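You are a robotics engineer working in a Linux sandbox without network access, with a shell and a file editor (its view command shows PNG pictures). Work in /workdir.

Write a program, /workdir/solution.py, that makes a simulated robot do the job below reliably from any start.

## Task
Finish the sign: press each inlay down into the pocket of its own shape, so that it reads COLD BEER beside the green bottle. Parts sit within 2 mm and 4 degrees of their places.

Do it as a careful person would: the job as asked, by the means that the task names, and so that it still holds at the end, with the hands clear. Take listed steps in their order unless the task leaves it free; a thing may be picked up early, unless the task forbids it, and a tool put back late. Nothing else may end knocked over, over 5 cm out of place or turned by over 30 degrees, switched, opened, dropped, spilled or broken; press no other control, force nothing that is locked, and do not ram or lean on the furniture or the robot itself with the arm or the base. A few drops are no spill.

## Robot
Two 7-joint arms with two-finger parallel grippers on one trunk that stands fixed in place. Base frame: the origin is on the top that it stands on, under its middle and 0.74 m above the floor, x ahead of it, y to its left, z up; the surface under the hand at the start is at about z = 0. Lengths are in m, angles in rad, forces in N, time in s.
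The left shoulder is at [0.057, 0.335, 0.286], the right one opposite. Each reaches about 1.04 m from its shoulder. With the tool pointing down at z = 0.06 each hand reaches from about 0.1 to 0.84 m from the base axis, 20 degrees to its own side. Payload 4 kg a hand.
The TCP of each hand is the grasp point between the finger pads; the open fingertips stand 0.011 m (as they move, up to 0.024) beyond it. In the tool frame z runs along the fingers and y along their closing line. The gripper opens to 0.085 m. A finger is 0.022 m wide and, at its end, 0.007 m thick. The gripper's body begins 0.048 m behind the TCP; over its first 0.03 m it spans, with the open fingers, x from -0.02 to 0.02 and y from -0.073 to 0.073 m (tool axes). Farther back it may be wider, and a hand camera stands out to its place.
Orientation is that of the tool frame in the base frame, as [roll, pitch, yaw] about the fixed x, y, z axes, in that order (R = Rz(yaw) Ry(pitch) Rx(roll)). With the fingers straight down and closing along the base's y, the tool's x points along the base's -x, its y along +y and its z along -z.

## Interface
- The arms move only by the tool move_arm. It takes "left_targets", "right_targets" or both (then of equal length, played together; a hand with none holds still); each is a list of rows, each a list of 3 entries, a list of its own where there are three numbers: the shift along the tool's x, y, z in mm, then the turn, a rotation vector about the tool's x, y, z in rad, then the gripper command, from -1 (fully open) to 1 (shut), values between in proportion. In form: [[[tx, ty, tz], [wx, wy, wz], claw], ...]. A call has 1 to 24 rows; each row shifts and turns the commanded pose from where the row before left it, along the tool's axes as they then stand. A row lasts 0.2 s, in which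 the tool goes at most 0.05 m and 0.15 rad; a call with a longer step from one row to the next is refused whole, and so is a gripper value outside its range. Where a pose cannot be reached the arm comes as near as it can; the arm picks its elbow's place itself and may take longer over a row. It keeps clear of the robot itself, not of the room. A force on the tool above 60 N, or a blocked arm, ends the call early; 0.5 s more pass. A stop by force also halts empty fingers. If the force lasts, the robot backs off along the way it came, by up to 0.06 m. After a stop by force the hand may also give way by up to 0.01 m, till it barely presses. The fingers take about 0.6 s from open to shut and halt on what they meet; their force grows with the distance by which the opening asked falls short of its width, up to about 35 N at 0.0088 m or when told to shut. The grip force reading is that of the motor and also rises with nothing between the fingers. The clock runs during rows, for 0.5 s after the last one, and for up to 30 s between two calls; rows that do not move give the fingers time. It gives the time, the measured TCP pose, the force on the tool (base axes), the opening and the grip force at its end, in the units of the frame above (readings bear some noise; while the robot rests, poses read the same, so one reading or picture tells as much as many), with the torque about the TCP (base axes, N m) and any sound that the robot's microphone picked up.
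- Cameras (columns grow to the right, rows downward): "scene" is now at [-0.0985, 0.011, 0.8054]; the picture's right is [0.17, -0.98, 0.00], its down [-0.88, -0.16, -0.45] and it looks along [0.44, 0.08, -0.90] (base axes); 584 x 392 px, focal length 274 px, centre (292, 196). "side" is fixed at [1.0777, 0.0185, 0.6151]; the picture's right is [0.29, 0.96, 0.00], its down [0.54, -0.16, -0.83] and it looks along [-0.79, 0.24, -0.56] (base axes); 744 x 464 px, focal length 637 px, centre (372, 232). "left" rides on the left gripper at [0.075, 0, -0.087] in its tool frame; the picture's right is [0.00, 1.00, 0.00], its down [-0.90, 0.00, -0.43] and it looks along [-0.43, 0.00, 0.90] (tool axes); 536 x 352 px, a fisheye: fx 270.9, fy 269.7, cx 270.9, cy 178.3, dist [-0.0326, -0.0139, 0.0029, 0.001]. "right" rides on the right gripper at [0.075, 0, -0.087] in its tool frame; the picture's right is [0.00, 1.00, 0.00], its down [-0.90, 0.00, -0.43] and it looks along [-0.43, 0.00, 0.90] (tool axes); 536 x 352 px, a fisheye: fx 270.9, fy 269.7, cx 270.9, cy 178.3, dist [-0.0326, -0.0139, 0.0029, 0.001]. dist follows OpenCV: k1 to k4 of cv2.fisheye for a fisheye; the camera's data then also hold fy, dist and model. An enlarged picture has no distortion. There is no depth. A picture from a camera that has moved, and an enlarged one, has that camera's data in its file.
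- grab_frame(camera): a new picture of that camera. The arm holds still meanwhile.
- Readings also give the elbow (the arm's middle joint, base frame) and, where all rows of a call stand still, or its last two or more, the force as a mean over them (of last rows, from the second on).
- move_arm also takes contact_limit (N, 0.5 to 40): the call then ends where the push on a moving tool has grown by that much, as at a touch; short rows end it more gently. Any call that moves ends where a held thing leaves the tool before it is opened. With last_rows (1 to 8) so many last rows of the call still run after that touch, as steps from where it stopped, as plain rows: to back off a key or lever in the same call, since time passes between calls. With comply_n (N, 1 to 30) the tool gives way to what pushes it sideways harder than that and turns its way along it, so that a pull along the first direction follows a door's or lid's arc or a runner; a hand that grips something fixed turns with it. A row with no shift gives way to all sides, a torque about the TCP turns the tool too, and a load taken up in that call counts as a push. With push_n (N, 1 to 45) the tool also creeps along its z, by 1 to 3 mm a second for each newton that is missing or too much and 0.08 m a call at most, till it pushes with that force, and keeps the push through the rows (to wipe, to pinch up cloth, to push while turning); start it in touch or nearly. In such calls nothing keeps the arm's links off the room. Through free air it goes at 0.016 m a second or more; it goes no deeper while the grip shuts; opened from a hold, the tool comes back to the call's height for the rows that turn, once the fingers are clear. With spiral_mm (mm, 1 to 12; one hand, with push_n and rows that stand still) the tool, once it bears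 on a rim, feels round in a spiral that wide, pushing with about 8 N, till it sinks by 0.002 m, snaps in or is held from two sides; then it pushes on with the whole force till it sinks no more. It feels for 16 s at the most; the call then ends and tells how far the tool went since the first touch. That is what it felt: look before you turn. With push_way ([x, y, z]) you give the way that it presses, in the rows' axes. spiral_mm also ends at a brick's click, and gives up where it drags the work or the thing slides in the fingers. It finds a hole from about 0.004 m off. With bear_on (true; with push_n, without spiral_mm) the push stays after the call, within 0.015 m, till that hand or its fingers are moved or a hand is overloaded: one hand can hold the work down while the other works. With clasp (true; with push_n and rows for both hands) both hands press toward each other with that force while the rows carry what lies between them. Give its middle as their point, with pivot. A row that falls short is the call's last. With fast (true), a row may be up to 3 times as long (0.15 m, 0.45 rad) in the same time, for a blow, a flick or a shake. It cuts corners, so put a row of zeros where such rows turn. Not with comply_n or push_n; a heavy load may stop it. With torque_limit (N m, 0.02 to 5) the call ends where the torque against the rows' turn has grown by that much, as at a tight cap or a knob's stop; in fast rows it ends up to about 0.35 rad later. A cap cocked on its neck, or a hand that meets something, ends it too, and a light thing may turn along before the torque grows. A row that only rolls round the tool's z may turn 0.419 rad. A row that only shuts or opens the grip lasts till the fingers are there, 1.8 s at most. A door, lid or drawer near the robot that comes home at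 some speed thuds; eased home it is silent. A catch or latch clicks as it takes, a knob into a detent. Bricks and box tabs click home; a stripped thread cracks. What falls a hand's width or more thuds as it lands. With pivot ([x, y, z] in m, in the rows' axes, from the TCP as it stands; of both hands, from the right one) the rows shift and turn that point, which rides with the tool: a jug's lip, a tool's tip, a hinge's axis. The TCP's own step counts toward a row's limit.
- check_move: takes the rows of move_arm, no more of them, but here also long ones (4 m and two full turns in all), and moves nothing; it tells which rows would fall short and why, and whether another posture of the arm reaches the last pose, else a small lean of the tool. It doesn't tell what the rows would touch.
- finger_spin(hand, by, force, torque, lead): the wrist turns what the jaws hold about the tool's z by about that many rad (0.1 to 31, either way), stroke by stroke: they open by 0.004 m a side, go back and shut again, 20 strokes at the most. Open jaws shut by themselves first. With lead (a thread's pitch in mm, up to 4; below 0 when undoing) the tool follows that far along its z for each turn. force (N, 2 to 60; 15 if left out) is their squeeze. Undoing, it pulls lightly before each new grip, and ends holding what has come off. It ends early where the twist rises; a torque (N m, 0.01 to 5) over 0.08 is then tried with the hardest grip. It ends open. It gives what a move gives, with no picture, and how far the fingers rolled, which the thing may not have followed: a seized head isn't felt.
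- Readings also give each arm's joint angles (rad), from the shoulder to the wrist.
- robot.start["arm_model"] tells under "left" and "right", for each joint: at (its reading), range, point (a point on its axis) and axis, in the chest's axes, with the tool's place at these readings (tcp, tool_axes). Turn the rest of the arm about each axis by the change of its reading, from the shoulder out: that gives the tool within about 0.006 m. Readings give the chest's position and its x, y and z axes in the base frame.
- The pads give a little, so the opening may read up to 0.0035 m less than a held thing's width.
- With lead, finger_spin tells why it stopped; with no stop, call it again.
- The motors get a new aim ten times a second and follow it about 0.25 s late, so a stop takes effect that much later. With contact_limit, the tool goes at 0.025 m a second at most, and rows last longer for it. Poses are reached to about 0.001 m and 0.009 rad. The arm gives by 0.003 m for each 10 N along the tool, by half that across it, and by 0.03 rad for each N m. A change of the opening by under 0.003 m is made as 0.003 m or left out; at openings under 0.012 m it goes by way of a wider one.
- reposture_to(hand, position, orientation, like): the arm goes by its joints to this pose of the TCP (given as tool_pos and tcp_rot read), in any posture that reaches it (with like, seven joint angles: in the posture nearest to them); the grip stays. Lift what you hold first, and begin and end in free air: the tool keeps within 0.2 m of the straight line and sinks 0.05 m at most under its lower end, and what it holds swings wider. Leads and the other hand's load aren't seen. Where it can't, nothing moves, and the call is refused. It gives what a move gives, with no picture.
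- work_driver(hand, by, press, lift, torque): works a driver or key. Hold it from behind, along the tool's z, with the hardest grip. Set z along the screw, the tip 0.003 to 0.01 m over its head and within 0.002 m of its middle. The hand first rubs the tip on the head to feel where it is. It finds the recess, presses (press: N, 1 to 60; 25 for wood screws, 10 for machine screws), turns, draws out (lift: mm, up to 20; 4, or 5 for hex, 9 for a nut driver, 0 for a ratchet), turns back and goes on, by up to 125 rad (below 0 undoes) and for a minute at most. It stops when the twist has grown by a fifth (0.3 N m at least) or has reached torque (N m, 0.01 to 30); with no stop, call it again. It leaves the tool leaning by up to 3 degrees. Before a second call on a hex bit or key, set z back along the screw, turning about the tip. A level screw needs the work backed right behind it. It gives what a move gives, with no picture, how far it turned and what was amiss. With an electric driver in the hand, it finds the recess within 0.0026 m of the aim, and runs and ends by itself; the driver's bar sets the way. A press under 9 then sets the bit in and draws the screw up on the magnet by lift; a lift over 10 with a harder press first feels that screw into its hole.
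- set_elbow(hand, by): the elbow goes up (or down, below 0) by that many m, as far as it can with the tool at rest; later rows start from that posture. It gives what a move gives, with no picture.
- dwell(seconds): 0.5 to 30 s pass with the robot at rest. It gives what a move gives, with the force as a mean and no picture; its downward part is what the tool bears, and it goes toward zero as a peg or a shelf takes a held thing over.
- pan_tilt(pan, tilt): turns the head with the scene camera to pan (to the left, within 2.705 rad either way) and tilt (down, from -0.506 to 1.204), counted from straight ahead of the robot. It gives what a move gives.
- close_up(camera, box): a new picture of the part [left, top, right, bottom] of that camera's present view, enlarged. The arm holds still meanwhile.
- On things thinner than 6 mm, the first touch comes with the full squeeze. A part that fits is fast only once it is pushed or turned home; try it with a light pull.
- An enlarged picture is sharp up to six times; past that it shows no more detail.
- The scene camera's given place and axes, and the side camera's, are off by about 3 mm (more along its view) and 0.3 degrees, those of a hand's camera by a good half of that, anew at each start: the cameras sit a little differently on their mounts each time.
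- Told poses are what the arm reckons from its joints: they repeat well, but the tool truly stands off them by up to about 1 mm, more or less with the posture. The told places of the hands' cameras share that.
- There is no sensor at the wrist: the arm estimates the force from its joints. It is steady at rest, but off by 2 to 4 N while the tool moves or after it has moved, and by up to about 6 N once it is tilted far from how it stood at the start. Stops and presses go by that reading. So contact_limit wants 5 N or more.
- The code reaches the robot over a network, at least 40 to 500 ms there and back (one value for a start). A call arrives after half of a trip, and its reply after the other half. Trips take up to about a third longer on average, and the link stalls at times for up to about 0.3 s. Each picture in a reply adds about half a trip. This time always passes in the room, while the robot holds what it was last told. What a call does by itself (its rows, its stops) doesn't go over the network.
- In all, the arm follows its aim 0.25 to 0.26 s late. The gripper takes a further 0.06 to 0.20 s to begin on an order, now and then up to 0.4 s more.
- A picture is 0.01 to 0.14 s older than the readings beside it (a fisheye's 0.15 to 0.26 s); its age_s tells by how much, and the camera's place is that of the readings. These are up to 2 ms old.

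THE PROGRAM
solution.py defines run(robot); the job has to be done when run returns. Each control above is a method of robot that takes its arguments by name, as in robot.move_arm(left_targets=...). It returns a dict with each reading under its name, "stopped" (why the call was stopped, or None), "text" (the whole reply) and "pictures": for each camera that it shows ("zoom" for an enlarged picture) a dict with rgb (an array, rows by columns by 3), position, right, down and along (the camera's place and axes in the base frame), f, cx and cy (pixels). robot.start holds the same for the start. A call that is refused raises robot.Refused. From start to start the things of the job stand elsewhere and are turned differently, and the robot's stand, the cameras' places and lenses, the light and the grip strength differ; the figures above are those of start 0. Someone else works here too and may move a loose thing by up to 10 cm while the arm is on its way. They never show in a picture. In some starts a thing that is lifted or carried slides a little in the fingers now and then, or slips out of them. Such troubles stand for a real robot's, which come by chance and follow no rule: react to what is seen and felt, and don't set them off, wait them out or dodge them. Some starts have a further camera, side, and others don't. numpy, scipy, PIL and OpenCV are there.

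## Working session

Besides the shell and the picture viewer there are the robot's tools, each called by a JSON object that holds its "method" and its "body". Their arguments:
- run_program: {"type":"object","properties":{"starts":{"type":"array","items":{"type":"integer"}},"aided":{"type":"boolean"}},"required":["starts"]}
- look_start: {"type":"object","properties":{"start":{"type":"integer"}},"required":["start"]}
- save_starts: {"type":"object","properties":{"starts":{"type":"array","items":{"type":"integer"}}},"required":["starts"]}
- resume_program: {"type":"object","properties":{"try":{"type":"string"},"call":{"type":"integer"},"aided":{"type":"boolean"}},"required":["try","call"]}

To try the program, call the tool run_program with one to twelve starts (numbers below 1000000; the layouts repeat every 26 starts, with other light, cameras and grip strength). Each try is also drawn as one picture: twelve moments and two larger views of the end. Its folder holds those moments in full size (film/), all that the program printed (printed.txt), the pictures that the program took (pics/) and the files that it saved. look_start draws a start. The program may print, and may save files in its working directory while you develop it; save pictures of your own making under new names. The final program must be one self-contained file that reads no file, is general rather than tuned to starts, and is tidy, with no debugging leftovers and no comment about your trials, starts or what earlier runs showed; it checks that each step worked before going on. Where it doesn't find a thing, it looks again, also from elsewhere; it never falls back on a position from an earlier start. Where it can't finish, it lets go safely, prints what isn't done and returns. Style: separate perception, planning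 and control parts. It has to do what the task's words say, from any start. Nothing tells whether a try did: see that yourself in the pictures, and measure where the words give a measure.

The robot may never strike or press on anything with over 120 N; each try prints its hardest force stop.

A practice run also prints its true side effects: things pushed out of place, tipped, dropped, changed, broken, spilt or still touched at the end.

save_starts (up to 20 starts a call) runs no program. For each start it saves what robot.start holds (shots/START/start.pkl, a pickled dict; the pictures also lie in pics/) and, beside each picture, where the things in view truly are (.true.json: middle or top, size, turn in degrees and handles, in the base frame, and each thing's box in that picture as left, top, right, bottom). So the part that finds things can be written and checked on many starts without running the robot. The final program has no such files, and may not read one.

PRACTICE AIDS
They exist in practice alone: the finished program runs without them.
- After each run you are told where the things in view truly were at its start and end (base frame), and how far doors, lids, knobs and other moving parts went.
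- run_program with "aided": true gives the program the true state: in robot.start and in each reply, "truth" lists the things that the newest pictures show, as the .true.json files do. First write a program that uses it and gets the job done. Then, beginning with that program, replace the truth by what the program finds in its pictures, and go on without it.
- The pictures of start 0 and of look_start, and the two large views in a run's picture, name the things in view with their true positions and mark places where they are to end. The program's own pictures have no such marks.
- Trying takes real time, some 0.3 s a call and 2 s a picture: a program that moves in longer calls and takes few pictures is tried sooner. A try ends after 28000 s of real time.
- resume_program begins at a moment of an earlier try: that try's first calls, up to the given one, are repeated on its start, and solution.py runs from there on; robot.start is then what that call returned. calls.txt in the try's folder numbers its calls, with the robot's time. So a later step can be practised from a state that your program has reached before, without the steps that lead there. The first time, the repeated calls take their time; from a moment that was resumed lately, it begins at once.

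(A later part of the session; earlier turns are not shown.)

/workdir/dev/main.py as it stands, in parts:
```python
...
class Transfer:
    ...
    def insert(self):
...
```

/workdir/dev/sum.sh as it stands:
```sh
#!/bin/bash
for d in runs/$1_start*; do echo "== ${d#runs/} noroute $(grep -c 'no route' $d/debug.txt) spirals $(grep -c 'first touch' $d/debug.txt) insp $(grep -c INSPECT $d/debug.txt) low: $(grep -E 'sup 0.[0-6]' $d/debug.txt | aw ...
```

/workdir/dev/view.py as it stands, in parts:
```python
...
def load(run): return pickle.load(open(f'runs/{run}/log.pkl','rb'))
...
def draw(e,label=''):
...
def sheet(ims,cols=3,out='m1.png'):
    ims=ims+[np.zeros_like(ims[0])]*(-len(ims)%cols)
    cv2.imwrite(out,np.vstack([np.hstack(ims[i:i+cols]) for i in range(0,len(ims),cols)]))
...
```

{"method": "run_program", "body": {"starts": [31,60,61,62,63,64,78,79,80,81,82,83]}}

```text
start 31: the program ran to its end; ended at 390 s after 199 calls; force stops 0; side effects: none; picture: runs/018_start31/film.png
truly, at the start (base frame, m): letter-c inlay middle [0.502, 0.231, 0.009], turned -65.0 degrees; letter-o inlay middle [0.207, -0.138, 0.009], turned -15.0 degrees; letter-l inlay middle [0.498, 0.318, 0.009], turned 41.0 degrees; letter-d inlay middle [0.424, -0.032, 0.009], turned 35.0 degrees; letter-b inlay middle [0.412, 0.276, 0.009], turned -158.0 degrees; letter-e inlay middle [0.415, 0.119, 0.009], turned 132.0 degrees; letter-e inlay middle [0.43, 0.196, 0.009], turned -31.0 degrees; letter-r inlay middle [0.336, -0.062, 0.009], turned -159.0 degrees; bottle-shaped inlay middle [0.115, 0.213, 0.009], turned -108.0 degrees; sign board middle [0.285, 0.13, 0.009], turned 90.0 degrees
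truly, at the end (base frame, m): letter-c inlay middle [0.249, 0.026, 0.021], turned 90.0 degrees; letter-o inlay middle [0.248, 0.078, 0.021], turned -90.0 degrees; letter-l inlay middle [0.249, 0.131, 0.021], turned 90.0 degrees; letter-d inlay middle [0.249, 0.182, 0.021], turned 90.0 degrees; letter-b inlay middle [0.321, 0.026, 0.021], turned 90.0 degrees; letter-e inlay middle [0.32, 0.078, 0.021], turned 90.0 degrees; letter-e inlay middle [0.32, 0.13, 0.021], turned 90.0 degrees; letter-r inlay middle [0.32, 0.182, 0.021], turned 90.0 degrees; bottle-shaped inlay middle [0.284, 0.236, 0.021], turned 90.0 degrees; handle hoop middle [0.185, -0.448, 0.041], turned 0.0 degrees
All inlays are in their pockets.
clock 388.8 cpu 24

start 60: the program ran to its end; ended at 419 s after 209 calls; force stops 0; side effects: none; picture: runs/018_start60/film.png
truly, at the start (base frame, m): letter-c inlay middle [0.486, 0.219, 0.009], turned -75.0 degrees; letter-o inlay middle [0.197, -0.079, 0.009], turned -75.0 degrees; letter-l inlay middle [0.489, 0.34, 0.009], turned 26.0 degrees; letter-d inlay middle [0.464, -0.15, 0.009], turned -58.0 degrees; letter-b inlay middle [0.405, 0.273, 0.009], turned -7.0 degrees; letter-e inlay middle [0.429, -0.013, 0.009], turned -90.0 degrees; letter-e inlay middle [0.423, 0.077, 0.009], turned 35.0 degrees; letter-r inlay middle [0.332, -0.131, 0.009], turned 9.0 degrees; bottle-shaped inlay middle [0.104, 0.196, 0.009], turned 91.0 degrees; sign board middle [0.285, 0.13, 0.009], turned 90.0 degrees
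truly, at the end (base frame, m): letter-c inlay middle [0.249, 0.026, 0.021], turned 90.0 degrees; letter-o inlay middle [0.249, 0.078, 0.021], turned -90.0 degrees; letter-l inlay middle [0.249, 0.13, 0.021], turned 90.0 degrees; letter-d inlay middle [0.249, 0.182, 0.021], turned 90.0 degrees; letter-b inlay middle [0.322, 0.025, 0.021], turned 90.0 degrees; letter-e inlay middle [0.321, 0.078, 0.021], turned 90.0 degrees; letter-e inlay middle [0.322, 0.13, 0.021], turned 90.0 degrees; letter-r inlay middle [0.321, 0.182, 0.021], turned 90.0 degrees; bottle-shaped inlay middle [0.286, 0.236, 0.021], turned 90.0 degrees; handle hoop middle [0.185, -0.448, 0.041], turned 0.0 degrees
All inlays are in their pockets.
clock 417.8 cpu 27

start 61: the program ran to its end; ended at 359 s after 195 calls; force stops 0; side effects: none; picture: runs/018_start61/film.png
truly, at the start (base frame, m): letter-c inlay middle [0.467, 0.251, 0.009], turned 71.0 degrees; letter-o inlay middle [0.125, -0.1, 0.009], turned 51.0 degrees; letter-l inlay middle [0.458, 0.36, 0.009], turned 97.0 degrees; letter-d inlay middle [0.476, -0.128, 0.009], turned -145.0 degrees; letter-b inlay middle [0.362, 0.347, 0.009], turned -62.0 degrees; letter-e inlay middle [0.478, 0.028, 0.009], turned 157.0 degrees; letter-e inlay middle [0.421, 0.165, 0.009], turned -51.0 degrees; letter-r inlay middle [0.361, -0.102, 0.009], turned -20.0 degrees; bottle-shaped inlay middle [0.24, 0.32, 0.009], turned 99.0 degrees; sign board middle [0.285, 0.13, 0.009], turned 90.0 degrees
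truly, at the end (base frame, m): letter-c inlay middle [0.249, 0.026, 0.021], turned 90.0 degrees; letter-o inlay middle [0.249, 0.078, 0.021], turned 90.0 degrees; letter-l inlay middle [0.248, 0.13, 0.021], turned 90.0 degrees; letter-d inlay middle [0.249, 0.182, 0.021], turned 90.0 degrees; letter-b inlay middle [0.321, 0.026, 0.021], turned 90.0 degrees; letter-e inlay middle [0.32, 0.078, 0.021], turned 90.0 degrees; letter-e inlay middle [0.321, 0.13, 0.021], turned 90.0 degrees; letter-r inlay middle [0.321, 0.182, 0.021], turned 91.0 degrees; bottle-shaped inlay middle [0.285, 0.237, 0.021], turned 90.0 degrees; handle hoop middle [0.185, -0.448, 0.041], turned 0.0 degrees
All inlays are in their pockets.
clock 358.7 cpu 24

start 62: the program ran to its end; ended at 332 s after 202 calls; force stops 0; side effects: none; picture: runs/018_start62/film.png
truly, at the start (base frame, m): letter-c inlay middle [0.423, 0.25, 0.009], turned -130.0 degrees; letter-o inlay middle [0.146, 0.047, 0.009], turned 43.0 degrees; letter-l inlay middle [0.44, 0.352, 0.009], turned -152.0 degrees; letter-d inlay middle [0.48, -0.087, 0.009], turned 149.0 degrees; letter-b inlay middle [0.319, 0.346, 0.009], turned -178.0 degrees; letter-e inlay middle [0.416, 0.106, 0.009], turned 84.0 degrees; letter-e inlay middle [0.41, -0.043, 0.009], turned 90.0 degrees; letter-r inlay middle [0.305, -0.11, 0.009], turned 170.0 degrees; bottle-shaped inlay middle [0.218, 0.361, 0.009], turned 46.0 degrees; sign board middle [0.285, 0.13, 0.009], turned 90.0 degrees
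truly, at the end (base frame, m): letter-c inlay middle [0.248, 0.025, 0.021], turned 90.0 degrees; letter-o inlay middle [0.249, 0.078, 0.021], turned 90.0 degrees; letter-l inlay middle [0.249, 0.129, 0.021], turned 90.0 degrees; letter-d inlay middle [0.249, 0.182, 0.021], turned 90.0 degrees; letter-b inlay middle [0.321, 0.026, 0.021], turned 90.0 degrees; letter-e inlay middle [0.321, 0.078, 0.021], turned 90.0 degrees; letter-e inlay middle [0.321, 0.13, 0.021], turned 90.0 degrees; letter-r inlay middle [0.321, 0.182, 0.021], turned 90.0 degrees; bottle-shaped inlay middle [0.285, 0.236, 0.021], turned 90.0 degrees; handle hoop middle [0.185, -0.448, 0.041], turned 0.0 degrees
All inlays are in their pockets.
clock 331.7 cpu 26

start 63: the program ran to its end; ended at 331 s after 204 calls; force stops 0; side effects: none; picture: runs/018_start63/film.png
truly, at the start (base frame, m): letter-c inlay middle [0.51, 0.197, 0.009], turned -138.0 degrees; letter-o inlay middle [0.308, -0.132, 0.009], turned 67.0 degrees; letter-l inlay middle [0.431, 0.346, 0.009], turned 139.0 degrees; letter-d inlay middle [0.448, -0.157, 0.009], turned 155.0 degrees; letter-b inlay middle [0.426, 0.269, 0.009], turned 57.0 degrees; letter-e inlay middle [0.468, 0.035, 0.009], turned 113.0 degrees; letter-e inlay middle [0.469, 0.115, 0.009], turned -24.0 degrees; letter-r inlay middle [0.401, -0.066, 0.009], turned 14.0 degrees; bottle-shaped inlay middle [0.251, 0.349, 0.009], turned 90.0 degrees; sign board middle [0.285, 0.13, 0.009], turned 90.0 degrees
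truly, at the end (base frame, m): letter-c inlay middle [0.249, 0.026, 0.021], turned 90.0 degrees; letter-o inlay middle [0.249, 0.078, 0.021], turned 90.0 degrees; letter-l inlay middle [0.249, 0.131, 0.021], turned 90.0 degrees; letter-d inlay middle [0.249, 0.183, 0.021], turned 90.0 degrees; letter-b inlay middle [0.321, 0.026, 0.021], turned 90.0 degrees; letter-e inlay middle [0.321, 0.13, 0.021], turned 89.0 degrees; letter-e inlay middle [0.321, 0.078, 0.021], turned 90.0 degrees; letter-r inlay middle [0.322, 0.182, 0.021], turned 90.0 degrees; bottle-shaped inlay middle [0.286, 0.236, 0.021], turned 90.0 degrees; handle hoop middle [0.185, -0.448, 0.041], turned 0.0 degrees
All inlays are in their pockets.
clock 330.6 cpu 26

start 64: the program ran to its end; ended at 367 s after 205 calls; force stops 0; side effects: none; picture: runs/018_start64/film.png
truly, at the start (base frame, m): letter-c inlay middle [0.434, 0.178, 0.009], turned 32.0 degrees; letter-o inlay middle [0.191, -0.067, 0.009], turned 67.0 degrees; letter-l inlay middle [0.497, 0.354, 0.009], turned -148.0 degrees; letter-d inlay middle [0.426, -0.016, 0.009], turned -8.0 degrees; letter-b inlay middle [0.308, 0.341, 0.009], turned 176.0 degrees; letter-e inlay middle [0.504, -0.041, 0.009], turned 20.0 degrees; letter-e inlay middle [0.45, 0.071, 0.009], turned -15.0 degrees; letter-r inlay middle [0.335, -0.18, 0.009], turned -42.0 degrees; bottle-shaped inlay middle [0.17, 0.258, 0.009], turned -3.0 degrees; sign board middle [0.285, 0.13, 0.009], turned 90.0 degrees
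truly, at the end (base frame, m): letter-c inlay middle [0.249, 0.025, 0.021], turned 90.0 degrees; letter-o inlay middle [0.249, 0.077, 0.021], turned 90.0 degrees; letter-l inlay middle [0.249, 0.129, 0.021], turned 89.0 degrees; letter-d inlay middle [0.249, 0.182, 0.021], turned 90.0 degrees; letter-b inlay middle [0.321, 0.025, 0.021], turned 90.0 degrees; letter-e inlay middle [0.321, 0.129, 0.021], turned 90.0 degrees; letter-e inlay middle [0.321, 0.078, 0.021], turned 90.0 degrees; letter-r inlay middle [0.321, 0.182, 0.021], turned 89.0 degrees; bottle-shaped inlay middle [0.285, 0.236, 0.021], turned 90.0 degrees; handle hoop middle [0.185, -0.448, 0.041], turned 0.0 degrees
All inlays are in their pockets.
clock 366.5 cpu 29

start 78: the program ran to its end; ended at 344 s after 202 calls; force stops 0; side effects: none; picture: runs/018_start78/film.png
truly, at the start (base frame, m): letter-c inlay middle [0.441, 0.232, 0.009], turned 100.0 degrees; letter-o inlay middle [0.13, -0.121, 0.009], turned -149.0 degrees; letter-l inlay middle [0.52, 0.311, 0.009], turned 1.0 degrees; letter-d inlay middle [0.471, -0.124, 0.009], turned -55.0 degrees; letter-b inlay middle [0.443, 0.314, 0.009], turned -107.0 degrees; letter-e inlay middle [0.451, 0.065, 0.009], turned -164.0 degrees; letter-e inlay middle [0.434, 0.15, 0.009], turned 101.0 degrees; letter-r inlay middle [0.319, -0.094, 0.009], turned -93.0 degrees; bottle-shaped inlay middle [0.259, 0.317, 0.009], turned -91.0 degrees; sign board middle [0.285, 0.13, 0.009], turned 90.0 degrees
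truly, at the end (base frame, m): letter-c inlay middle [0.249, 0.026, 0.021], turned 90.0 degrees; letter-o inlay middle [0.249, 0.078, 0.021], turned -90.0 degrees; letter-l inlay middle [0.248, 0.13, 0.021], turned 90.0 degrees; letter-d inlay middle [0.249, 0.182, 0.021], turned 90.0 degrees; letter-b inlay middle [0.321, 0.026, 0.021], turned 90.0 degrees; letter-e inlay middle [0.321, 0.13, 0.021], turned 90.0 degrees; letter-e inlay middle [0.321, 0.078, 0.021], turned 90.0 degrees; letter-r inlay middle [0.321, 0.182, 0.021], turned 90.0 degrees; bottle-shaped inlay middle [0.285, 0.236, 0.021], turned 90.0 degrees; handle hoop middle [0.185, -0.448, 0.041], turned 0.0 degrees
All inlays are in their pockets.
clock 343.8 cpu 26

start 79: the program ran to its end; ended at 440 s after 215 calls; force stops 0; side effects: none; picture: runs/018_start79/film.png
truly, at the start (base frame, m): letter-c inlay middle [0.455, 0.226, 0.009], turned 136.0 degrees; letter-o inlay middle [0.131, -0.109, 0.009], turned 78.0 degrees; letter-l inlay middle [0.388, 0.31, 0.009], turned 97.0 degrees; letter-d inlay middle [0.412, -0.048, 0.009], turned -128.0 degrees; letter-b inlay middle [0.271, 0.353, 0.009], turned -30.0 degrees; letter-e inlay middle [0.487, -0.019, 0.009], turned 161.0 degrees; letter-e inlay middle [0.433, 0.131, 0.009], turned -161.0 degrees; letter-r inlay middle [0.393, -0.199, 0.009], turned 12.0 degrees; bottle-shaped inlay middle [0.117, 0.216, 0.009], turned 52.0 degrees; sign board middle [0.285, 0.13, 0.009], turned 90.0 degrees
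truly, at the end (base frame, m): letter-c inlay middle [0.25, 0.027, 0.021], turned 90.0 degrees; letter-o inlay middle [0.249, 0.078, 0.021], turned 90.0 degrees; letter-l inlay middle [0.249, 0.131, 0.021], turned 90.0 degrees; letter-d inlay middle [0.249, 0.183, 0.021], turned 91.0 degrees; letter-b inlay middle [0.321, 0.026, 0.021], turned 89.0 degrees; letter-e inlay middle [0.322, 0.13, 0.021], turned 90.0 degrees; letter-e inlay middle [0.322, 0.079, 0.021], turned 90.0 degrees; letter-r inlay middle [0.321, 0.183, 0.021], turned 90.0 degrees; bottle-shaped inlay middle [0.286, 0.236, 0.021], turned 90.0 degrees; handle hoop middle [0.185, -0.448, 0.041], turned 0.0 degrees
All inlays are in their pockets.
clock 439.8 cpu 30

start 80: the program ran to its end; ended at 382 s after 215 calls; force stops 0; side effects: none; picture: runs/018_start80/film.png
truly, at the start (base frame, m): letter-c inlay middle [0.443, 0.191, 0.009], turned -107.0 degrees; letter-o inlay middle [0.262, -0.132, 0.009], turned 15.0 degrees; letter-l inlay middle [0.466, 0.3, 0.009], turned -110.0 degrees; letter-d inlay middle [0.427, 0.033, 0.009], turned -167.0 degrees; letter-b inlay middle [0.337, 0.327, 0.009], turned 160.0 degrees; letter-e inlay middle [0.504, 0.056, 0.009], turned 11.0 degrees; letter-e inlay middle [0.424, 0.116, 0.009], turned 117.0 degrees; letter-r inlay middle [0.425, -0.06, 0.009], turned -59.0 degrees; bottle-shaped inlay middle [0.156, 0.283, 0.009], turned 164.0 degrees; sign board middle [0.285, 0.13, 0.009], turned 90.0 degrees
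truly, at the end (base frame, m): letter-c inlay middle [0.249, 0.026, 0.021], turned 90.0 degrees; letter-o inlay middle [0.25, 0.077, 0.021], turned 90.0 degrees; letter-l inlay middle [0.25, 0.13, 0.021], turned 90.0 degrees; letter-d inlay middle [0.25, 0.181, 0.021], turned 91.0 degrees; letter-b inlay middle [0.322, 0.026, 0.021], turned 91.0 degrees; letter-e inlay middle [0.322, 0.077, 0.021], turned 90.0 degrees; letter-e inlay middle [0.321, 0.13, 0.021], turned 90.0 degrees; letter-r inlay middle [0.321, 0.181, 0.021], turned 90.0 degrees; bottle-shaped inlay middle [0.286, 0.235, 0.021], turned 90.0 degrees; handle hoop middle [0.185, -0.448, 0.041], turned 0.0 degrees
All inlays are in their pockets.
clock 381.3 cpu 24

start 81: the program ran to its end; ended at 375 s after 213 calls; force stops 0; side effects: none; picture: runs/018_start81/film.png
truly, at the start (base frame, m): letter-c inlay middle [0.5, 0.126, 0.009], turned -158.0 degrees; letter-o inlay middle [0.149, 0.011, 0.009], turned -99.0 degrees; letter-l inlay middle [0.426, 0.295, 0.009], turned 15.0 degrees; letter-d inlay middle [0.464, -0.138, 0.009], turned -6.0 degrees; letter-b inlay middle [0.355, 0.324, 0.009], turned -120.0 degrees; letter-e inlay middle [0.44, -0.03, 0.009], turned -55.0 degrees; letter-e inlay middle [0.422, 0.111, 0.009], turned -156.0 degrees; letter-r inlay middle [0.357, -0.149, 0.009], turned -161.0 degrees; bottle-shaped inlay middle [0.06, 0.212, 0.009], turned -122.0 degrees; sign board middle [0.285, 0.13, 0.009], turned 90.0 degrees
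truly, at the end (base frame, m): letter-c inlay middle [0.25, 0.025, 0.021], turned 90.0 degrees; letter-o inlay middle [0.249, 0.077, 0.021], turned -90.0 degrees; letter-l inlay middle [0.249, 0.129, 0.021], turned 90.0 degrees; letter-d inlay middle [0.249, 0.182, 0.021], turned 90.0 degrees; letter-b inlay middle [0.322, 0.025, 0.021], turned 90.0 degrees; letter-e inlay middle [0.321, 0.077, 0.021], turned 90.0 degrees; letter-e inlay middle [0.321, 0.13, 0.021], turned 90.0 degrees; letter-r inlay middle [0.321, 0.182, 0.021], turned 90.0 degrees; bottle-shaped inlay middle [0.285, 0.236, 0.021], turned 90.0 degrees; handle hoop middle [0.185, -0.448, 0.041], turned 0.0 degrees
All inlays are in their pockets.
clock 374.8 cpu 31

start 82: the program ran to its end; ended at 409 s after 245 calls; force stops 0; side effects: none; picture: runs/018_start82/film.png
truly, at the start (base frame, m): letter-c inlay middle [0.515, 0.211, 0.009], turned -28.0 degrees; letter-o inlay middle [0.153, -0.047, 0.009], turned -78.0 degrees; letter-l inlay middle [0.473, 0.335, 0.009], turned 153.0 degrees; letter-d inlay middle [0.384, -0.172, 0.009], turned -41.0 degrees; letter-b inlay middle [0.377, 0.346, 0.009], turned 91.0 degrees; letter-e inlay middle [0.421, 0.038, 0.009], turned 109.0 degrees; letter-e inlay middle [0.407, 0.16, 0.009], turned 13.0 degrees; letter-r inlay middle [0.338, -0.072, 0.009], turned 29.0 degrees; bottle-shaped inlay middle [0.249, 0.343, 0.009], turned -43.0 degrees; sign board middle [0.285, 0.13, 0.009], turned 90.0 degrees
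truly, at the end (base frame, m): letter-c inlay middle [0.25, 0.026, 0.021], turned 90.0 degrees; letter-o inlay middle [0.249, 0.078, 0.021], turned -90.0 degrees; letter-l inlay middle [0.25, 0.13, 0.021], turned 90.0 degrees; letter-d inlay middle [0.25, 0.183, 0.021], turned 90.0 degrees; letter-b inlay middle [0.322, 0.026, 0.021], turned 90.0 degrees; letter-e inlay middle [0.322, 0.13, 0.021], turned 90.0 degrees; letter-e inlay middle [0.322, 0.078, 0.021], turned 90.0 degrees; letter-r inlay middle [0.322, 0.182, 0.021], turned 90.0 degrees; bottle-shaped inlay middle [0.286, 0.237, 0.021], turned 90.0 degrees; handle hoop middle [0.185, -0.448, 0.041], turned 0.0 degrees
All inlays are in their pockets.
clock 408.6 cpu 47

start 83: the program ran to its end; ended at 425 s after 206 calls; force stops 0; side effects: none; picture: runs/018_start83/film.png
truly, at the start (base frame, m): letter-c inlay middle [0.502, 0.231, 0.009], turned -65.0 degrees; letter-o inlay middle [0.207, -0.138, 0.009], turned -15.0 degrees; letter-l inlay middle [0.498, 0.318, 0.009], turned 41.0 degrees; letter-d inlay middle [0.424, -0.032, 0.009], turned 35.0 degrees; letter-b inlay middle [0.412, 0.276, 0.009], turned -158.0 degrees; letter-e inlay middle [0.415, 0.119, 0.009], turned 132.0 degrees; letter-e inlay middle [0.43, 0.196, 0.009], turned -31.0 degrees; letter-r inlay middle [0.336, -0.062, 0.009], turned -159.0 degrees; bottle-shaped inlay middle [0.115, 0.213, 0.009], turned -108.0 degrees; sign board middle [0.285, 0.13, 0.009], turned 90.0 degrees
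truly, at the end (base frame, m): letter-c inlay middle [0.249, 0.025, 0.021], turned 90.0 degrees; letter-o inlay middle [0.248, 0.077, 0.021], turned -90.0 degrees; letter-l inlay middle [0.248, 0.13, 0.021], turned 90.0 degrees; letter-d inlay middle [0.249, 0.181, 0.021], turned 90.0 degrees; letter-b inlay middle [0.321, 0.025, 0.021], turned 90.0 degrees; letter-e inlay middle [0.321, 0.129, 0.021], turned 90.0 degrees; letter-e inlay middle [0.321, 0.077, 0.021], turned 90.0 degrees; letter-r inlay middle [0.32, 0.181, 0.021], turned 90.0 degrees; bottle-shaped inlay middle [0.284, 0.236, 0.021], turned 90.0 degrees; handle hoop middle [0.185, -0.448, 0.041], turned 0.0 degrees
All inlays are in their pockets.
clock 424.1 cpu 27
```

```bash
cd /workdir; dev/sum.sh 018; grep -h "INSPECT" runs/018_start82/debug.txt | cut -c1-250
```

```text
== 018_start31 noroute 1 spirals 1 insp 0 low: pocket B 0.68#20; 
== 018_start60 noroute 0 spirals 0 insp 0 low: fit L 0.68#55; 
== 018_start61 noroute 0 spirals 1 insp 0 low: 
== 018_start62 noroute 0 spirals 2 insp 0 low: 
== 018_start63 noroute 0 spirals 0 insp 0 low: 
== 018_start64 noroute 0 spirals 1 insp 0 low: fit D 0.66#33; 
      1 the C is not where it was seen
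== 018_start78 noroute 0 spirals 0 insp 0 low: 
== 018_start79 noroute 0 spirals 4 insp 1 low: 
== 018_start80 noroute 13 spirals 1 insp 0 low: 
== 018_start81 noroute 6 spirals 0 insp 1 low: 
== 018_start82 noroute 0 spirals 1 insp 4 low: 
      1 the left arm did not arrive (stopped in row 12 (left hand): the held thing left the tool; the commanded pose is now the 
      1 the right arm did not arrive (stopped in row 13 (right hand): the held thing left the tool; the commanded pose is now th
== 018_start83 noroute 1 spirals 2 insp 0 low: 
   INSPECT #5 [249. 342.  30.] [('bottle', 252, 344, 20, -43, 0.02)]
   INSPECT #21 [248. 341.  30.] [('bottle', 252, 344, 20, -43, 0.02)]
   INSPECT #22 [335. 200.  30.] [('E', 322, 130, 30, 90, 0.0), ('R', 327, 197, 36, 92, 0.01)]
   INSPECT #62 [297. 249.  30.] [('bottle', 290, 246, 36, 55, 0.01), ('R', 323, 183, 31, 90, 0.01), ('D', 251, 183, 29, 90, 0.0)]
```

{"method": "run_program", "body": {"starts": [84,85,86,87,88,89,90,104,105,106,107,108]}}

```text
start 84: the program ran to its end; ended at 383 s after 216 calls; force stops 0; side effects: none; picture: runs/019_start84/film.png
truly, at the start (base frame, m): letter-c inlay middle [0.472, 0.215, 0.009], turned -58.0 degrees; letter-o inlay middle [0.113, -0.041, 0.009], turned 38.0 degrees; letter-l inlay middle [0.477, 0.324, 0.009], turned -123.0 degrees; letter-d inlay middle [0.45, -0.037, 0.009], turned -58.0 degrees; letter-b inlay middle [0.37, 0.342, 0.009], turned 46.0 degrees; letter-e inlay middle [0.419, 0.041, 0.009], turned -170.0 degrees; letter-e inlay middle [0.452, 0.111, 0.009], turned 104.0 degrees; letter-r inlay middle [0.26, -0.058, 0.009], turned 89.0 degrees; bottle-shaped inlay middle [0.191, 0.349, 0.009], turned 85.0 degrees; sign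 board middle [0.285, 0.13, 0.009], turned 90.0 degrees
truly, at the end (base frame, m): letter-c inlay middle [0.248, 0.026, 0.021], turned 90.0 degrees; letter-o inlay middle [0.248, 0.078, 0.021], turned 90.0 degrees; letter-l inlay middle [0.248, 0.13, 0.021], turned 90.0 degrees; letter-d inlay middle [0.248, 0.182, 0.021], turned 90.0 degrees; letter-b inlay middle [0.32, 0.027, 0.021], turned 90.0 degrees; letter-e inlay middle [0.32, 0.13, 0.021], turned 91.0 degrees; letter-e inlay middle [0.321, 0.078, 0.021], turned 90.0 degrees; letter-r inlay middle [0.32, 0.182, 0.021], turned 90.0 degrees; bottle-shaped inlay middle [0.284, 0.236, 0.021], turned 90.0 degrees; handle hoop middle [0.185, -0.448, 0.041], turned 0.0 degrees
All inlays are in their pockets.
clock 382.8 cpu 37

start 85: the program ran to its end; ended at 371 s after 205 calls; force stops 0; side effects: none; picture: runs/019_start85/film.png
truly, at the start (base frame, m): letter-c inlay middle [0.41, 0.154, 0.009], turned 104.0 degrees; letter-o inlay middle [0.122, 0.06, 0.009], turned -83.0 degrees; letter-l inlay middle [0.449, 0.269, 0.009], turned 137.0 degrees; letter-d inlay middle [0.338, -0.143, 0.009], turned 166.0 degrees; letter-b inlay middle [0.37, 0.347, 0.009], turned -124.0 degrees; letter-e inlay middle [0.302, -0.065, 0.009], turned -176.0 degrees; letter-e inlay middle [0.484, 0.18, 0.009], turned 136.0 degrees; letter-r inlay middle [0.175, -0.156, 0.009], turned 74.0 degrees; bottle-shaped inlay middle [0.236, 0.326, 0.009], turned 105.0 degrees; sign board middle [0.285, 0.13, 0.009], turned 90.0 degrees
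truly, at the end (base frame, m): letter-c inlay middle [0.249, 0.026, 0.021], turned 90.0 degrees; letter-o inlay middle [0.249, 0.078, 0.021], turned -90.0 degrees; letter-l inlay middle [0.249, 0.129, 0.021], turned 90.0 degrees; letter-d inlay middle [0.25, 0.182, 0.021], turned 90.0 degrees; letter-b inlay middle [0.321, 0.025, 0.021], turned 90.0 degrees; letter-e inlay middle [0.321, 0.077, 0.021], turned 90.0 degrees; letter-e inlay middle [0.321, 0.129, 0.021], turned 90.0 degrees; letter-r inlay middle [0.322, 0.181, 0.021], turned 90.0 degrees; bottle-shaped inlay middle [0.286, 0.235, 0.021], turned 90.0 degrees; handle hoop middle [0.185, -0.448, 0.041], turned 0.0 degrees
All inlays are in their pockets.
clock 370.1 cpu 26

start 86: the program ran to its end; ended at 460 s after 235 calls; force stops 0; side effects: none; picture: runs/019_start86/film.png
truly, at the start (base frame, m): letter-c inlay middle [0.486, 0.219, 0.009], turned -75.0 degrees; letter-o inlay middle [0.197, -0.079, 0.009], turned -75.0 degrees; letter-l inlay middle [0.489, 0.34, 0.009], turned 26.0 degrees; letter-d inlay middle [0.464, -0.15, 0.009], turned -58.0 degrees; letter-b inlay middle [0.405, 0.273, 0.009], turned -7.0 degrees; letter-e inlay middle [0.429, -0.013, 0.009], turned -90.0 degrees; letter-e inlay middle [0.423, 0.077, 0.009], turned 35.0 degrees; letter-r inlay middle [0.332, -0.131, 0.009], turned 9.0 degrees; bottle-shaped inlay middle [0.104, 0.196, 0.009], turned 91.0 degrees; sign board middle [0.285, 0.13, 0.009], turned 90.0 degrees
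truly, at the end (base frame, m): letter-c inlay middle [0.249, 0.025, 0.021], turned 90.0 degrees; letter-o inlay middle [0.249, 0.077, 0.021], turned -91.0 degrees; letter-l inlay middle [0.249, 0.129, 0.021], turned 90.0 degrees; letter-d inlay middle [0.249, 0.182, 0.021], turned 90.0 degrees; letter-b inlay middle [0.321, 0.025, 0.021], turned 90.0 degrees; letter-e inlay middle [0.321, 0.077, 0.021], turned 90.0 degrees; letter-e inlay middle [0.322, 0.129, 0.021], turned 90.0 degrees; letter-r inlay middle [0.321, 0.181, 0.021], turned 90.0 degrees; bottle-shaped inlay middle [0.285, 0.236, 0.021], turned 90.0 degrees; handle hoop middle [0.185, -0.448, 0.041], turned 0.0 degrees
All inlays are in their pockets.
clock 459.7 cpu 37

start 87: the program ran to its end; ended at 392 s after 201 calls; force stops 0; side effects: none; picture: runs/019_start87/film.png
truly, at the start (base frame, m): letter-c inlay middle [0.467, 0.251, 0.009], turned 71.0 degrees; letter-o inlay middle [0.125, -0.1, 0.009], turned 51.0 degrees; letter-l inlay middle [0.458, 0.36, 0.009], turned 97.0 degrees; letter-d inlay middle [0.476, -0.128, 0.009], turned -145.0 degrees; letter-b inlay middle [0.362, 0.347, 0.009], turned -62.0 degrees; letter-e inlay middle [0.478, 0.028, 0.009], turned 157.0 degrees; letter-e inlay middle [0.421, 0.164, 0.009], turned -51.0 degrees; letter-r inlay middle [0.361, -0.102, 0.009], turned -20.0 degrees; bottle-shaped inlay middle [0.24, 0.32, 0.009], turned 99.0 degrees; sign board middle [0.285, 0.13, 0.009], turned 90.0 degrees
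truly, at the end (base frame, m): letter-c inlay middle [0.249, 0.026, 0.021], turned 90.0 degrees; letter-o inlay middle [0.249, 0.078, 0.021], turned 90.0 degrees; letter-l inlay middle [0.249, 0.13, 0.021], turned 90.0 degrees; letter-d inlay middle [0.249, 0.182, 0.021], turned 90.0 degrees; letter-b inlay middle [0.32, 0.026, 0.021], turned 90.0 degrees; letter-e inlay middle [0.321, 0.078, 0.021], turned 90.0 degrees; letter-e inlay middle [0.321, 0.13, 0.021], turned 90.0 degrees; letter-r inlay middle [0.321, 0.181, 0.021], turned 90.0 degrees; bottle-shaped inlay middle [0.286, 0.236, 0.021], turned 90.0 degrees; handle hoop middle [0.185, -0.448, 0.041], turned 0.0 degrees
All inlays are in their pockets.
clock 391.4 cpu 32

start 88: the program ran to its end; ended at 332 s after 197 calls; force stops 0; side effects: none; picture: runs/019_start88/film.png
truly, at the start (base frame, m): letter-c inlay middle [0.423, 0.25, 0.009], turned -130.0 degrees; letter-o inlay middle [0.146, 0.047, 0.009], turned 43.0 degrees; letter-l inlay middle [0.44, 0.352, 0.009], turned -152.0 degrees; letter-d inlay middle [0.48, -0.087, 0.009], turned 149.0 degrees; letter-b inlay middle [0.319, 0.346, 0.009], turned -178.0 degrees; letter-e inlay middle [0.416, 0.106, 0.009], turned 84.0 degrees; letter-e inlay middle [0.41, -0.043, 0.009], turned 90.0 degrees; letter-r inlay middle [0.305, -0.11, 0.009], turned 170.0 degrees; bottle-shaped inlay middle [0.218, 0.361, 0.009], turned 46.0 degrees; sign board middle [0.285, 0.13, 0.009], turned 90.0 degrees
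truly, at the end (base frame, m): letter-c inlay middle [0.25, 0.026, 0.021], turned 90.0 degrees; letter-o inlay middle [0.25, 0.078, 0.021], turned 90.0 degrees; letter-l inlay middle [0.249, 0.13, 0.021], turned 90.0 degrees; letter-d inlay middle [0.25, 0.182, 0.021], turned 90.0 degrees; letter-b inlay middle [0.321, 0.026, 0.021], turned 90.0 degrees; letter-e inlay middle [0.322, 0.078, 0.021], turned 90.0 degrees; letter-e inlay middle [0.322, 0.13, 0.021], turned 90.0 degrees; letter-r inlay middle [0.322, 0.182, 0.021], turned 90.0 degrees; bottle-shaped inlay middle [0.285, 0.236, 0.021], turned 90.0 degrees; handle hoop middle [0.185, -0.448, 0.041], turned 0.0 degrees
All inlays are in their pockets.
clock 331.5 cpu 30

start 89: the program ran to its end; ended at 366 s after 218 calls; force stops 0; side effects: none; picture: runs/019_start89/film.png
truly, at the start (base frame, m): letter-c inlay middle [0.51, 0.197, 0.009], turned -138.0 degrees; letter-o inlay middle [0.308, -0.132, 0.009], turned 67.0 degrees; letter-l inlay middle [0.431, 0.346, 0.009], turned 139.0 degrees; letter-d inlay middle [0.448, -0.157, 0.009], turned 155.0 degrees; letter-b inlay middle [0.426, 0.269, 0.009], turned 57.0 degrees; letter-e inlay middle [0.468, 0.035, 0.009], turned 113.0 degrees; letter-e inlay middle [0.469, 0.115, 0.009], turned -24.0 degrees; letter-r inlay middle [0.401, -0.066, 0.009], turned 14.0 degrees; bottle-shaped inlay middle [0.251, 0.349, 0.009], turned 90.0 degrees; sign board middle [0.285, 0.13, 0.009], turned 90.0 degrees
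truly, at the end (base frame, m): letter-c inlay middle [0.249, 0.025, 0.021], turned 90.0 degrees; letter-o inlay middle [0.249, 0.078, 0.021], turned 90.0 degrees; letter-l inlay middle [0.25, 0.13, 0.021], turned 90.0 degrees; letter-d inlay middle [0.25, 0.182, 0.021], turned 90.0 degrees; letter-b inlay middle [0.321, 0.025, 0.021], turned 90.0 degrees; letter-e inlay middle [0.322, 0.077, 0.021], turned 90.0 degrees; letter-e inlay middle [0.321, 0.13, 0.021], turned 90.0 degrees; letter-r inlay middle [0.321, 0.181, 0.021], turned 90.0 degrees; bottle-shaped inlay middle [0.285, 0.236, 0.021], turned 90.0 degrees; handle hoop middle [0.185, -0.448, 0.041], turned 0.0 degrees
All inlays are in their pockets.
clock 366.2 cpu 33

start 90: the program ran to its end; ended at 348 s after 199 calls; force stops 0; side effects: none; picture: runs/019_start90/film.png
truly, at the start (base frame, m): letter-c inlay middle [0.434, 0.178, 0.009], turned 32.0 degrees; letter-o inlay middle [0.191, -0.067, 0.009], turned 67.0 degrees; letter-l inlay middle [0.497, 0.354, 0.009], turned -148.0 degrees; letter-d inlay middle [0.426, -0.016, 0.009], turned -8.0 degrees; letter-b inlay middle [0.308, 0.341, 0.009], turned 176.0 degrees; letter-e inlay middle [0.504, -0.041, 0.009], turned 20.0 degrees; letter-e inlay middle [0.45, 0.071, 0.009], turned -15.0 degrees; letter-r inlay middle [0.335, -0.18, 0.009], turned -42.0 degrees; bottle-shaped inlay middle [0.17, 0.258, 0.009], turned -3.0 degrees; sign board middle [0.285, 0.13, 0.009], turned 90.0 degrees
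truly, at the end (base frame, m): letter-c inlay middle [0.249, 0.026, 0.021], turned 90.0 degrees; letter-o inlay middle [0.249, 0.078, 0.021], turned 90.0 degrees; letter-l inlay middle [0.248, 0.13, 0.021], turned 90.0 degrees; letter-d inlay middle [0.249, 0.183, 0.021], turned 90.0 degrees; letter-b inlay middle [0.321, 0.026, 0.021], turned 90.0 degrees; letter-e inlay middle [0.321, 0.13, 0.021], turned 90.0 degrees; letter-e inlay middle [0.321, 0.079, 0.021], turned 90.0 degrees; letter-r inlay middle [0.321, 0.182, 0.021], turned 90.0 degrees; bottle-shaped inlay middle [0.285, 0.237, 0.021], turned 90.0 degrees; handle hoop middle [0.185, -0.448, 0.041], turned 0.0 degrees
All inlays are in their pockets.
clock 347.9 cpu 30

start 104: the program ran to its end; ended at 400 s after 217 calls; force stops 0; side effects: none; picture: runs/019_start104/film.png
truly, at the start (base frame, m): letter-c inlay middle [0.441, 0.232, 0.009], turned 100.0 degrees; letter-o inlay middle [0.13, -0.121, 0.009], turned -149.0 degrees; letter-l inlay middle [0.52, 0.311, 0.009], turned 1.0 degrees; letter-d inlay middle [0.471, -0.124, 0.009], turned -55.0 degrees; letter-b inlay middle [0.443, 0.314, 0.009], turned -107.0 degrees; letter-e inlay middle [0.451, 0.065, 0.009], turned -164.0 degrees; letter-e inlay middle [0.434, 0.15, 0.009], turned 101.0 degrees; letter-r inlay middle [0.319, -0.094, 0.009], turned -93.0 degrees; bottle-shaped inlay middle [0.259, 0.317, 0.009], turned -91.0 degrees; sign board middle [0.285, 0.13, 0.009], turned 90.0 degrees
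truly, at the end (base frame, m): letter-c inlay middle [0.25, 0.026, 0.021], turned 90.0 degrees; letter-o inlay middle [0.249, 0.078, 0.021], turned -90.0 degrees; letter-l inlay middle [0.25, 0.13, 0.021], turned 90.0 degrees; letter-d inlay middle [0.25, 0.183, 0.021], turned 90.0 degrees; letter-b inlay middle [0.322, 0.026, 0.021], turned 90.0 degrees; letter-e inlay middle [0.322, 0.13, 0.021], turned 90.0 degrees; letter-e inlay middle [0.322, 0.078, 0.021], turned 90.0 degrees; letter-r inlay middle [0.322, 0.182, 0.021], turned 90.0 degrees; bottle-shaped inlay middle [0.286, 0.236, 0.021], turned 90.0 degrees; handle hoop middle [0.185, -0.448, 0.041], turned 0.0 degrees
All inlays are in their pockets.
clock 399.7 cpu 41

start 105: the program ran to its end; ended at 387 s after 218 calls; force stops 0; side effects: none; picture: runs/019_start105/film.png
truly, at the start (base frame, m): letter-c inlay middle [0.455, 0.226, 0.009], turned 136.0 degrees; letter-o inlay middle [0.131, -0.109, 0.009], turned 78.0 degrees; letter-l inlay middle [0.388, 0.31, 0.009], turned 97.0 degrees; letter-d inlay middle [0.412, -0.048, 0.009], turned -128.0 degrees; letter-b inlay middle [0.271, 0.353, 0.009], turned -30.0 degrees; letter-e inlay middle [0.487, -0.019, 0.009], turned 161.0 degrees; letter-e inlay middle [0.433, 0.131, 0.009], turned -161.0 degrees; letter-r inlay middle [0.393, -0.199, 0.009], turned 12.0 degrees; bottle-shaped inlay middle [0.117, 0.216, 0.009], turned 52.0 degrees; sign board middle [0.285, 0.13, 0.009], turned 90.0 degrees
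truly, at the end (base frame, m): letter-c inlay middle [0.249, 0.025, 0.021], turned 90.0 degrees; letter-o inlay middle [0.249, 0.077, 0.021], turned 90.0 degrees; letter-l inlay middle [0.249, 0.129, 0.021], turned 90.0 degrees; letter-d inlay middle [0.249, 0.182, 0.021], turned 90.0 degrees; letter-b inlay middle [0.321, 0.025, 0.021], turned 90.0 degrees; letter-e inlay middle [0.321, 0.129, 0.021], turned 90.0 degrees; letter-e inlay middle [0.321, 0.077, 0.021], turned 90.0 degrees; letter-r inlay middle [0.321, 0.181, 0.021], turned 90.0 degrees; bottle-shaped inlay middle [0.285, 0.236, 0.021], turned 90.0 degrees; handle hoop middle [0.185, -0.448, 0.041], turned 0.0 degrees
All inlays are in their pockets.
clock 386.8 cpu 43

start 106: the program ran to its end; ended at 407 s after 222 calls; force stops 0; side effects: none; picture: runs/019_start106/film.png
truly, at the start (base frame, m): letter-c inlay middle [0.443, 0.191, 0.009], turned -107.0 degrees; letter-o inlay middle [0.262, -0.132, 0.009], turned 15.0 degrees; letter-l inlay middle [0.466, 0.3, 0.009], turned -110.0 degrees; letter-d inlay middle [0.427, 0.033, 0.009], turned -167.0 degrees; letter-b inlay middle [0.337, 0.327, 0.009], turned 160.0 degrees; letter-e inlay middle [0.504, 0.056, 0.009], turned 11.0 degrees; letter-e inlay middle [0.424, 0.116, 0.009], turned 117.0 degrees; letter-r inlay middle [0.425, -0.06, 0.009], turned -59.0 degrees; bottle-shaped inlay middle [0.156, 0.283, 0.009], turned 164.0 degrees; sign board middle [0.285, 0.13, 0.009], turned 90.0 degrees
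truly, at the end (base frame, m): letter-c inlay middle [0.249, 0.026, 0.021], turned 90.0 degrees; letter-o inlay middle [0.249, 0.077, 0.021], turned 90.0 degrees; letter-l inlay middle [0.249, 0.13, 0.021], turned 90.0 degrees; letter-d inlay middle [0.249, 0.182, 0.021], turned 89.0 degrees; letter-b inlay middle [0.321, 0.026, 0.021], turned 90.0 degrees; letter-e inlay middle [0.321, 0.13, 0.021], turned 90.0 degrees; letter-e inlay middle [0.321, 0.077, 0.021], turned 90.0 degrees; letter-r inlay middle [0.321, 0.182, 0.021], turned 90.0 degrees; bottle-shaped inlay middle [0.284, 0.236, 0.021], turned 90.0 degrees; handle hoop middle [0.185, -0.448, 0.041], turned 0.0 degrees
All inlays are in their pockets.
clock 406.1 cpu 26

start 107: the program ran to its end; ended at 526 s after 265 calls; force stops 0; side effects: none; picture: runs/019_start107/film.png
truly, at the start (base frame, m): letter-c inlay middle [0.5, 0.127, 0.009], turned -158.0 degrees; letter-o inlay middle [0.149, 0.011, 0.009], turned -99.0 degrees; letter-l inlay middle [0.426, 0.295, 0.009], turned 15.0 degrees; letter-d inlay middle [0.464, -0.138, 0.009], turned -6.0 degrees; letter-b inlay middle [0.355, 0.324, 0.009], turned -120.0 degrees; letter-e inlay middle [0.44, -0.03, 0.009], turned -55.0 degrees; letter-e inlay middle [0.422, 0.111, 0.009], turned -156.0 degrees; letter-r inlay middle [0.357, -0.149, 0.009], turned -161.0 degrees; bottle-shaped inlay middle [0.06, 0.212, 0.009], turned -122.0 degrees; sign board middle [0.285, 0.13, 0.009], turned 90.0 degrees
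truly, at the end (base frame, m): letter-c inlay middle [0.25, 0.026, 0.021], turned 90.0 degrees; letter-o inlay middle [0.25, 0.078, 0.021], turned -90.0 degrees; letter-l inlay middle [0.249, 0.13, 0.021], turned 90.0 degrees; letter-d inlay middle [0.25, 0.182, 0.021], turned 90.0 degrees; letter-b inlay middle [0.322, 0.027, 0.021], turned 90.0 degrees; letter-e inlay middle [0.322, 0.078, 0.021], turned 90.0 degrees; letter-e inlay middle [0.322, 0.131, 0.021], turned 90.0 degrees; letter-r inlay middle [0.322, 0.182, 0.021], turned 90.0 degrees; bottle-shaped inlay middle [0.285, 0.237, 0.021], turned 90.0 degrees; handle hoop middle [0.185, -0.448, 0.041], turned 0.0 degrees
All inlays are in their pockets.
clock 525.3 cpu 45

start 108: the program ran to its end; ended at 380 s after 203 calls; force stops 0; side effects: none; picture: runs/019_start108/film.png
truly, at the start (base frame, m): letter-c inlay middle [0.515, 0.211, 0.009], turned -28.0 degrees; letter-o inlay middle [0.153, -0.047, 0.009], turned -78.0 degrees; letter-l inlay middle [0.473, 0.335, 0.009], turned 153.0 degrees; letter-d inlay middle [0.384, -0.172, 0.009], turned -41.0 degrees; letter-b inlay middle [0.377, 0.346, 0.009], turned 91.0 degrees; letter-e inlay middle [0.421, 0.038, 0.009], turned 109.0 degrees; letter-e inlay middle [0.407, 0.16, 0.009], turned 13.0 degrees; letter-r inlay middle [0.338, -0.072, 0.009], turned 29.0 degrees; bottle-shaped inlay middle [0.249, 0.343, 0.009], turned -43.0 degrees; sign board middle [0.285, 0.13, 0.009], turned 90.0 degrees
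truly, at the end (base frame, m): letter-c inlay middle [0.25, 0.026, 0.021], turned 90.0 degrees; letter-o inlay middle [0.25, 0.079, 0.021], turned -90.0 degrees; letter-l inlay middle [0.25, 0.131, 0.021], turned 90.0 degrees; letter-d inlay middle [0.25, 0.182, 0.021], turned 90.0 degrees; letter-b inlay middle [0.321, 0.026, 0.021], turned 90.0 degrees; letter-e inlay middle [0.322, 0.078, 0.021], turned 90.0 degrees; letter-e inlay middle [0.322, 0.13, 0.021], turned 90.0 degrees; letter-r inlay middle [0.321, 0.182, 0.021], turned 90.0 degrees; bottle-shaped inlay middle [0.285, 0.236, 0.021], turned 90.0 degrees; handle hoop middle [0.185, -0.448, 0.041], turned 0.0 degrees
All inlays are in their pockets.
clock 379.6 cpu 42
```

```bash
cd /workdir; dev/sum.sh 019
```

```text
== 019_start104 noroute 0 spirals 1 insp 1 low: fit L 0.61#52; 
      1 the R is not in the fingers
== 019_start105 noroute 0 spirals 0 insp 2 low: 
      1 the E is not in the fingers
== 019_start106 noroute 13 spirals 0 insp 0 low: 
== 019_start107 noroute 10 spirals 1 insp 1 low: fit L 0.64#46; 
      1 the E is not in the fingers
      1 the L does not sit in its pocket
== 019_start108 noroute 0 spirals 2 insp 2 low: fit C 0.67#44; 
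== 019_start84 noroute 0 spirals 0 insp 0 low: 
      1 the E is not where it was seen
== 019_start85 noroute 0 spirals 0 insp 0 low: fit D 0.69#51; 
== 019_start86 noroute 0 spirals 0 insp 1 low: 
== 019_start87 noroute 0 spirals 1 insp 0 low: 
== 019_start88 noroute 0 spirals 2 insp 0 low: 
== 019_start89 noroute 0 spirals 0 insp 0 low: 
      1 the left arm did not arrive (stopped in row 3 (left hand): the held thing left the tool; the commanded pose is now the m
== 019_start90 noroute 0 spirals 0 insp 0 low: 
```

```bash
cd /workdir; grep -B14 -A22 "does not sit" runs/019_start107/debug.txt | grep -v -E "check:|no route" | cut -c1-220; python3 - <<'E'
import sys; sys.path.insert(0,'dev')
from view import *
ims=[]
for r,i in [('019_start104',52),('019_start107',46),('019_start108',44),('019_start85',51),('018_start64',33),('018_start60',55)]:
    ims.append(draw(load(r)[i],r))
sheet(ims)
E
```

```text
   fit C [-0.1  0.  -0.1  0.3 -1.7 -0. ] sup 0.89 #42
   lined [ 0.4  0.4 19.5 -1.4  3.4 -4.2] held [  2.4  -1.4  -4.8  -0.  -69.   -0.2]
   press 10 [ 0.3  0.4 14.7 -1.4  2.4 -4.2] F [-0.9, -1.7, 1.4] gap 0.048
   press 20 [-0.8  0.4  9.4  1.7 -4.6  0.5] F [-0.2, -0.1, 1.1] gap 0.048
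   fit C [-0.3 -1.   0.3  2.1  1.2 -0.5] sup 0.99 #43
PLAN t=334 left ('L', 0, 3.141592653589793) cost 0.0 at [427. 296.  18.] tilt 0.00 room 11.5
   fit L [ 0.   0.   0.1 -1.6 -3.4  0.6] sup 0.92 #45
   fit L [-1.8 -0.   0.5  1.2 43.   2.1] sup 0.64 #46
   pocket L [-1.8 -1.5 -0.4 -0.6 -0.6 -0.9] sup 0.88 #47
   fit L [ 0.5 -0.6  0.2  0.4 -3.6  0.5] sup 0.91 #48
   lined [-0.2 -0.3 20.4 -1.4  3.9 -0.6] held [ -0.6   0.7  -1.2   1.6 -45.3  -2.6]
   press 10 [-0.1 -0.2 11.3 -1.4  3.9 -0.6] F [0.3, -2.5, -0.1] gap 0.048
   press 20 [-0.4 -0.2 10.8  0.6  3.9 -0.5] F [0.2, -2.2, -0.5] gap 0.048
   fit L [ -0.4  -0.    0.7 -15.4 -49.5   3.6] sup 0.99 #49
the L does not sit in its pocket
   found #50 [('E', 328, 132, 19, 91, 0.01), ('bottle', 59, 212, 19, -122, 0.0), ('E', 328, 80, 19, 90, 0.01), ('B', 328, 27, 19, 91, 0.01), ('R', 328, 185, 19, 90, 0.0), ('O', 254, 80, 19, 90, 0.0), ('C', 255, 26, 19, 9
   INSPECT #51 [255. 132.  30.] [('E', 323, 77, 32, 90, 0.03), ('E', 322, 129, 32, 90, 0.01), ('R', 323, 180, 33, 90, 0.01), ('O', 251, 77, 32, 90, 0.01), ('L', 251, 129, 32, 90, 0.02), ('B', 323, 25, 32, 90, 0.02)]
PLAN t=392 left ('L', 0, 0) cost 0.0 at [251. 129.  32.] tilt 0.02 room 11.5
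   fit L [ 0.   0.  -0.  -0.7  0.6 -0.1] sup 1.00 #53
   fit L [ -0.   -1.   -0.7  -2.5 -16.8   3.9] sup 0.90 #54
   pocket L [-1.6 -2.1 -0.4  0.4  0.1 -2.7] sup 0.84 #55
   fit L [-0.1 -0.2  0.6 -0.9 -0.5  1.8] sup 0.87 #56
   lined [-0.3  0.2 20.1 -0.2 -0.5 -3.9] held [  0.5  -1.2   0.8   3.4 -15.3  -5.7]
   press 10 [-0.3  0.2 12.5 -0.2 -0.5 -3.9] F [1.0, -1.1, 1.6] gap 0.048
   press 20 [-0.7  0.4  8.7 -2.2  0.6 -0.9] F [1.0, -1.8, 0.0] gap 0.048
   fit L [-0.6 -0.1  0.5  6.5 -4.1  0.5] sup 1.00 #57
PLAN t=437 right ('D', 0, 3.141592653589793) cost 0.0 at [ 464. -139.   18.] tilt 0.00 room 11.5
   fit D [-0.  -0.  -0.  -0.2  0.5  0.1] sup 0.85 #59
   fit D [  0.8   0.3   1.6  -0.8 -28.   -1.1] sup 0.70 #60
   pocket D [ 0.6 -0.3  0.3 -0.5  0.   0.3] sup 1.00 #61
   fit D [ 0.3  0.1  0.  -0.4 30.2 -0.4] sup 0.70 #62
   lined [-0.6  0.5 20.7 -7.4  2.1  3.3] held [ 1.  -0.4 -1.8 -1.3 -2.2  1.5]
   press 10 [-0.4  0.7 12.3 -2.4  2.1  5.3] F [-0.4, -0.1, 0.5] gap 0.048
```

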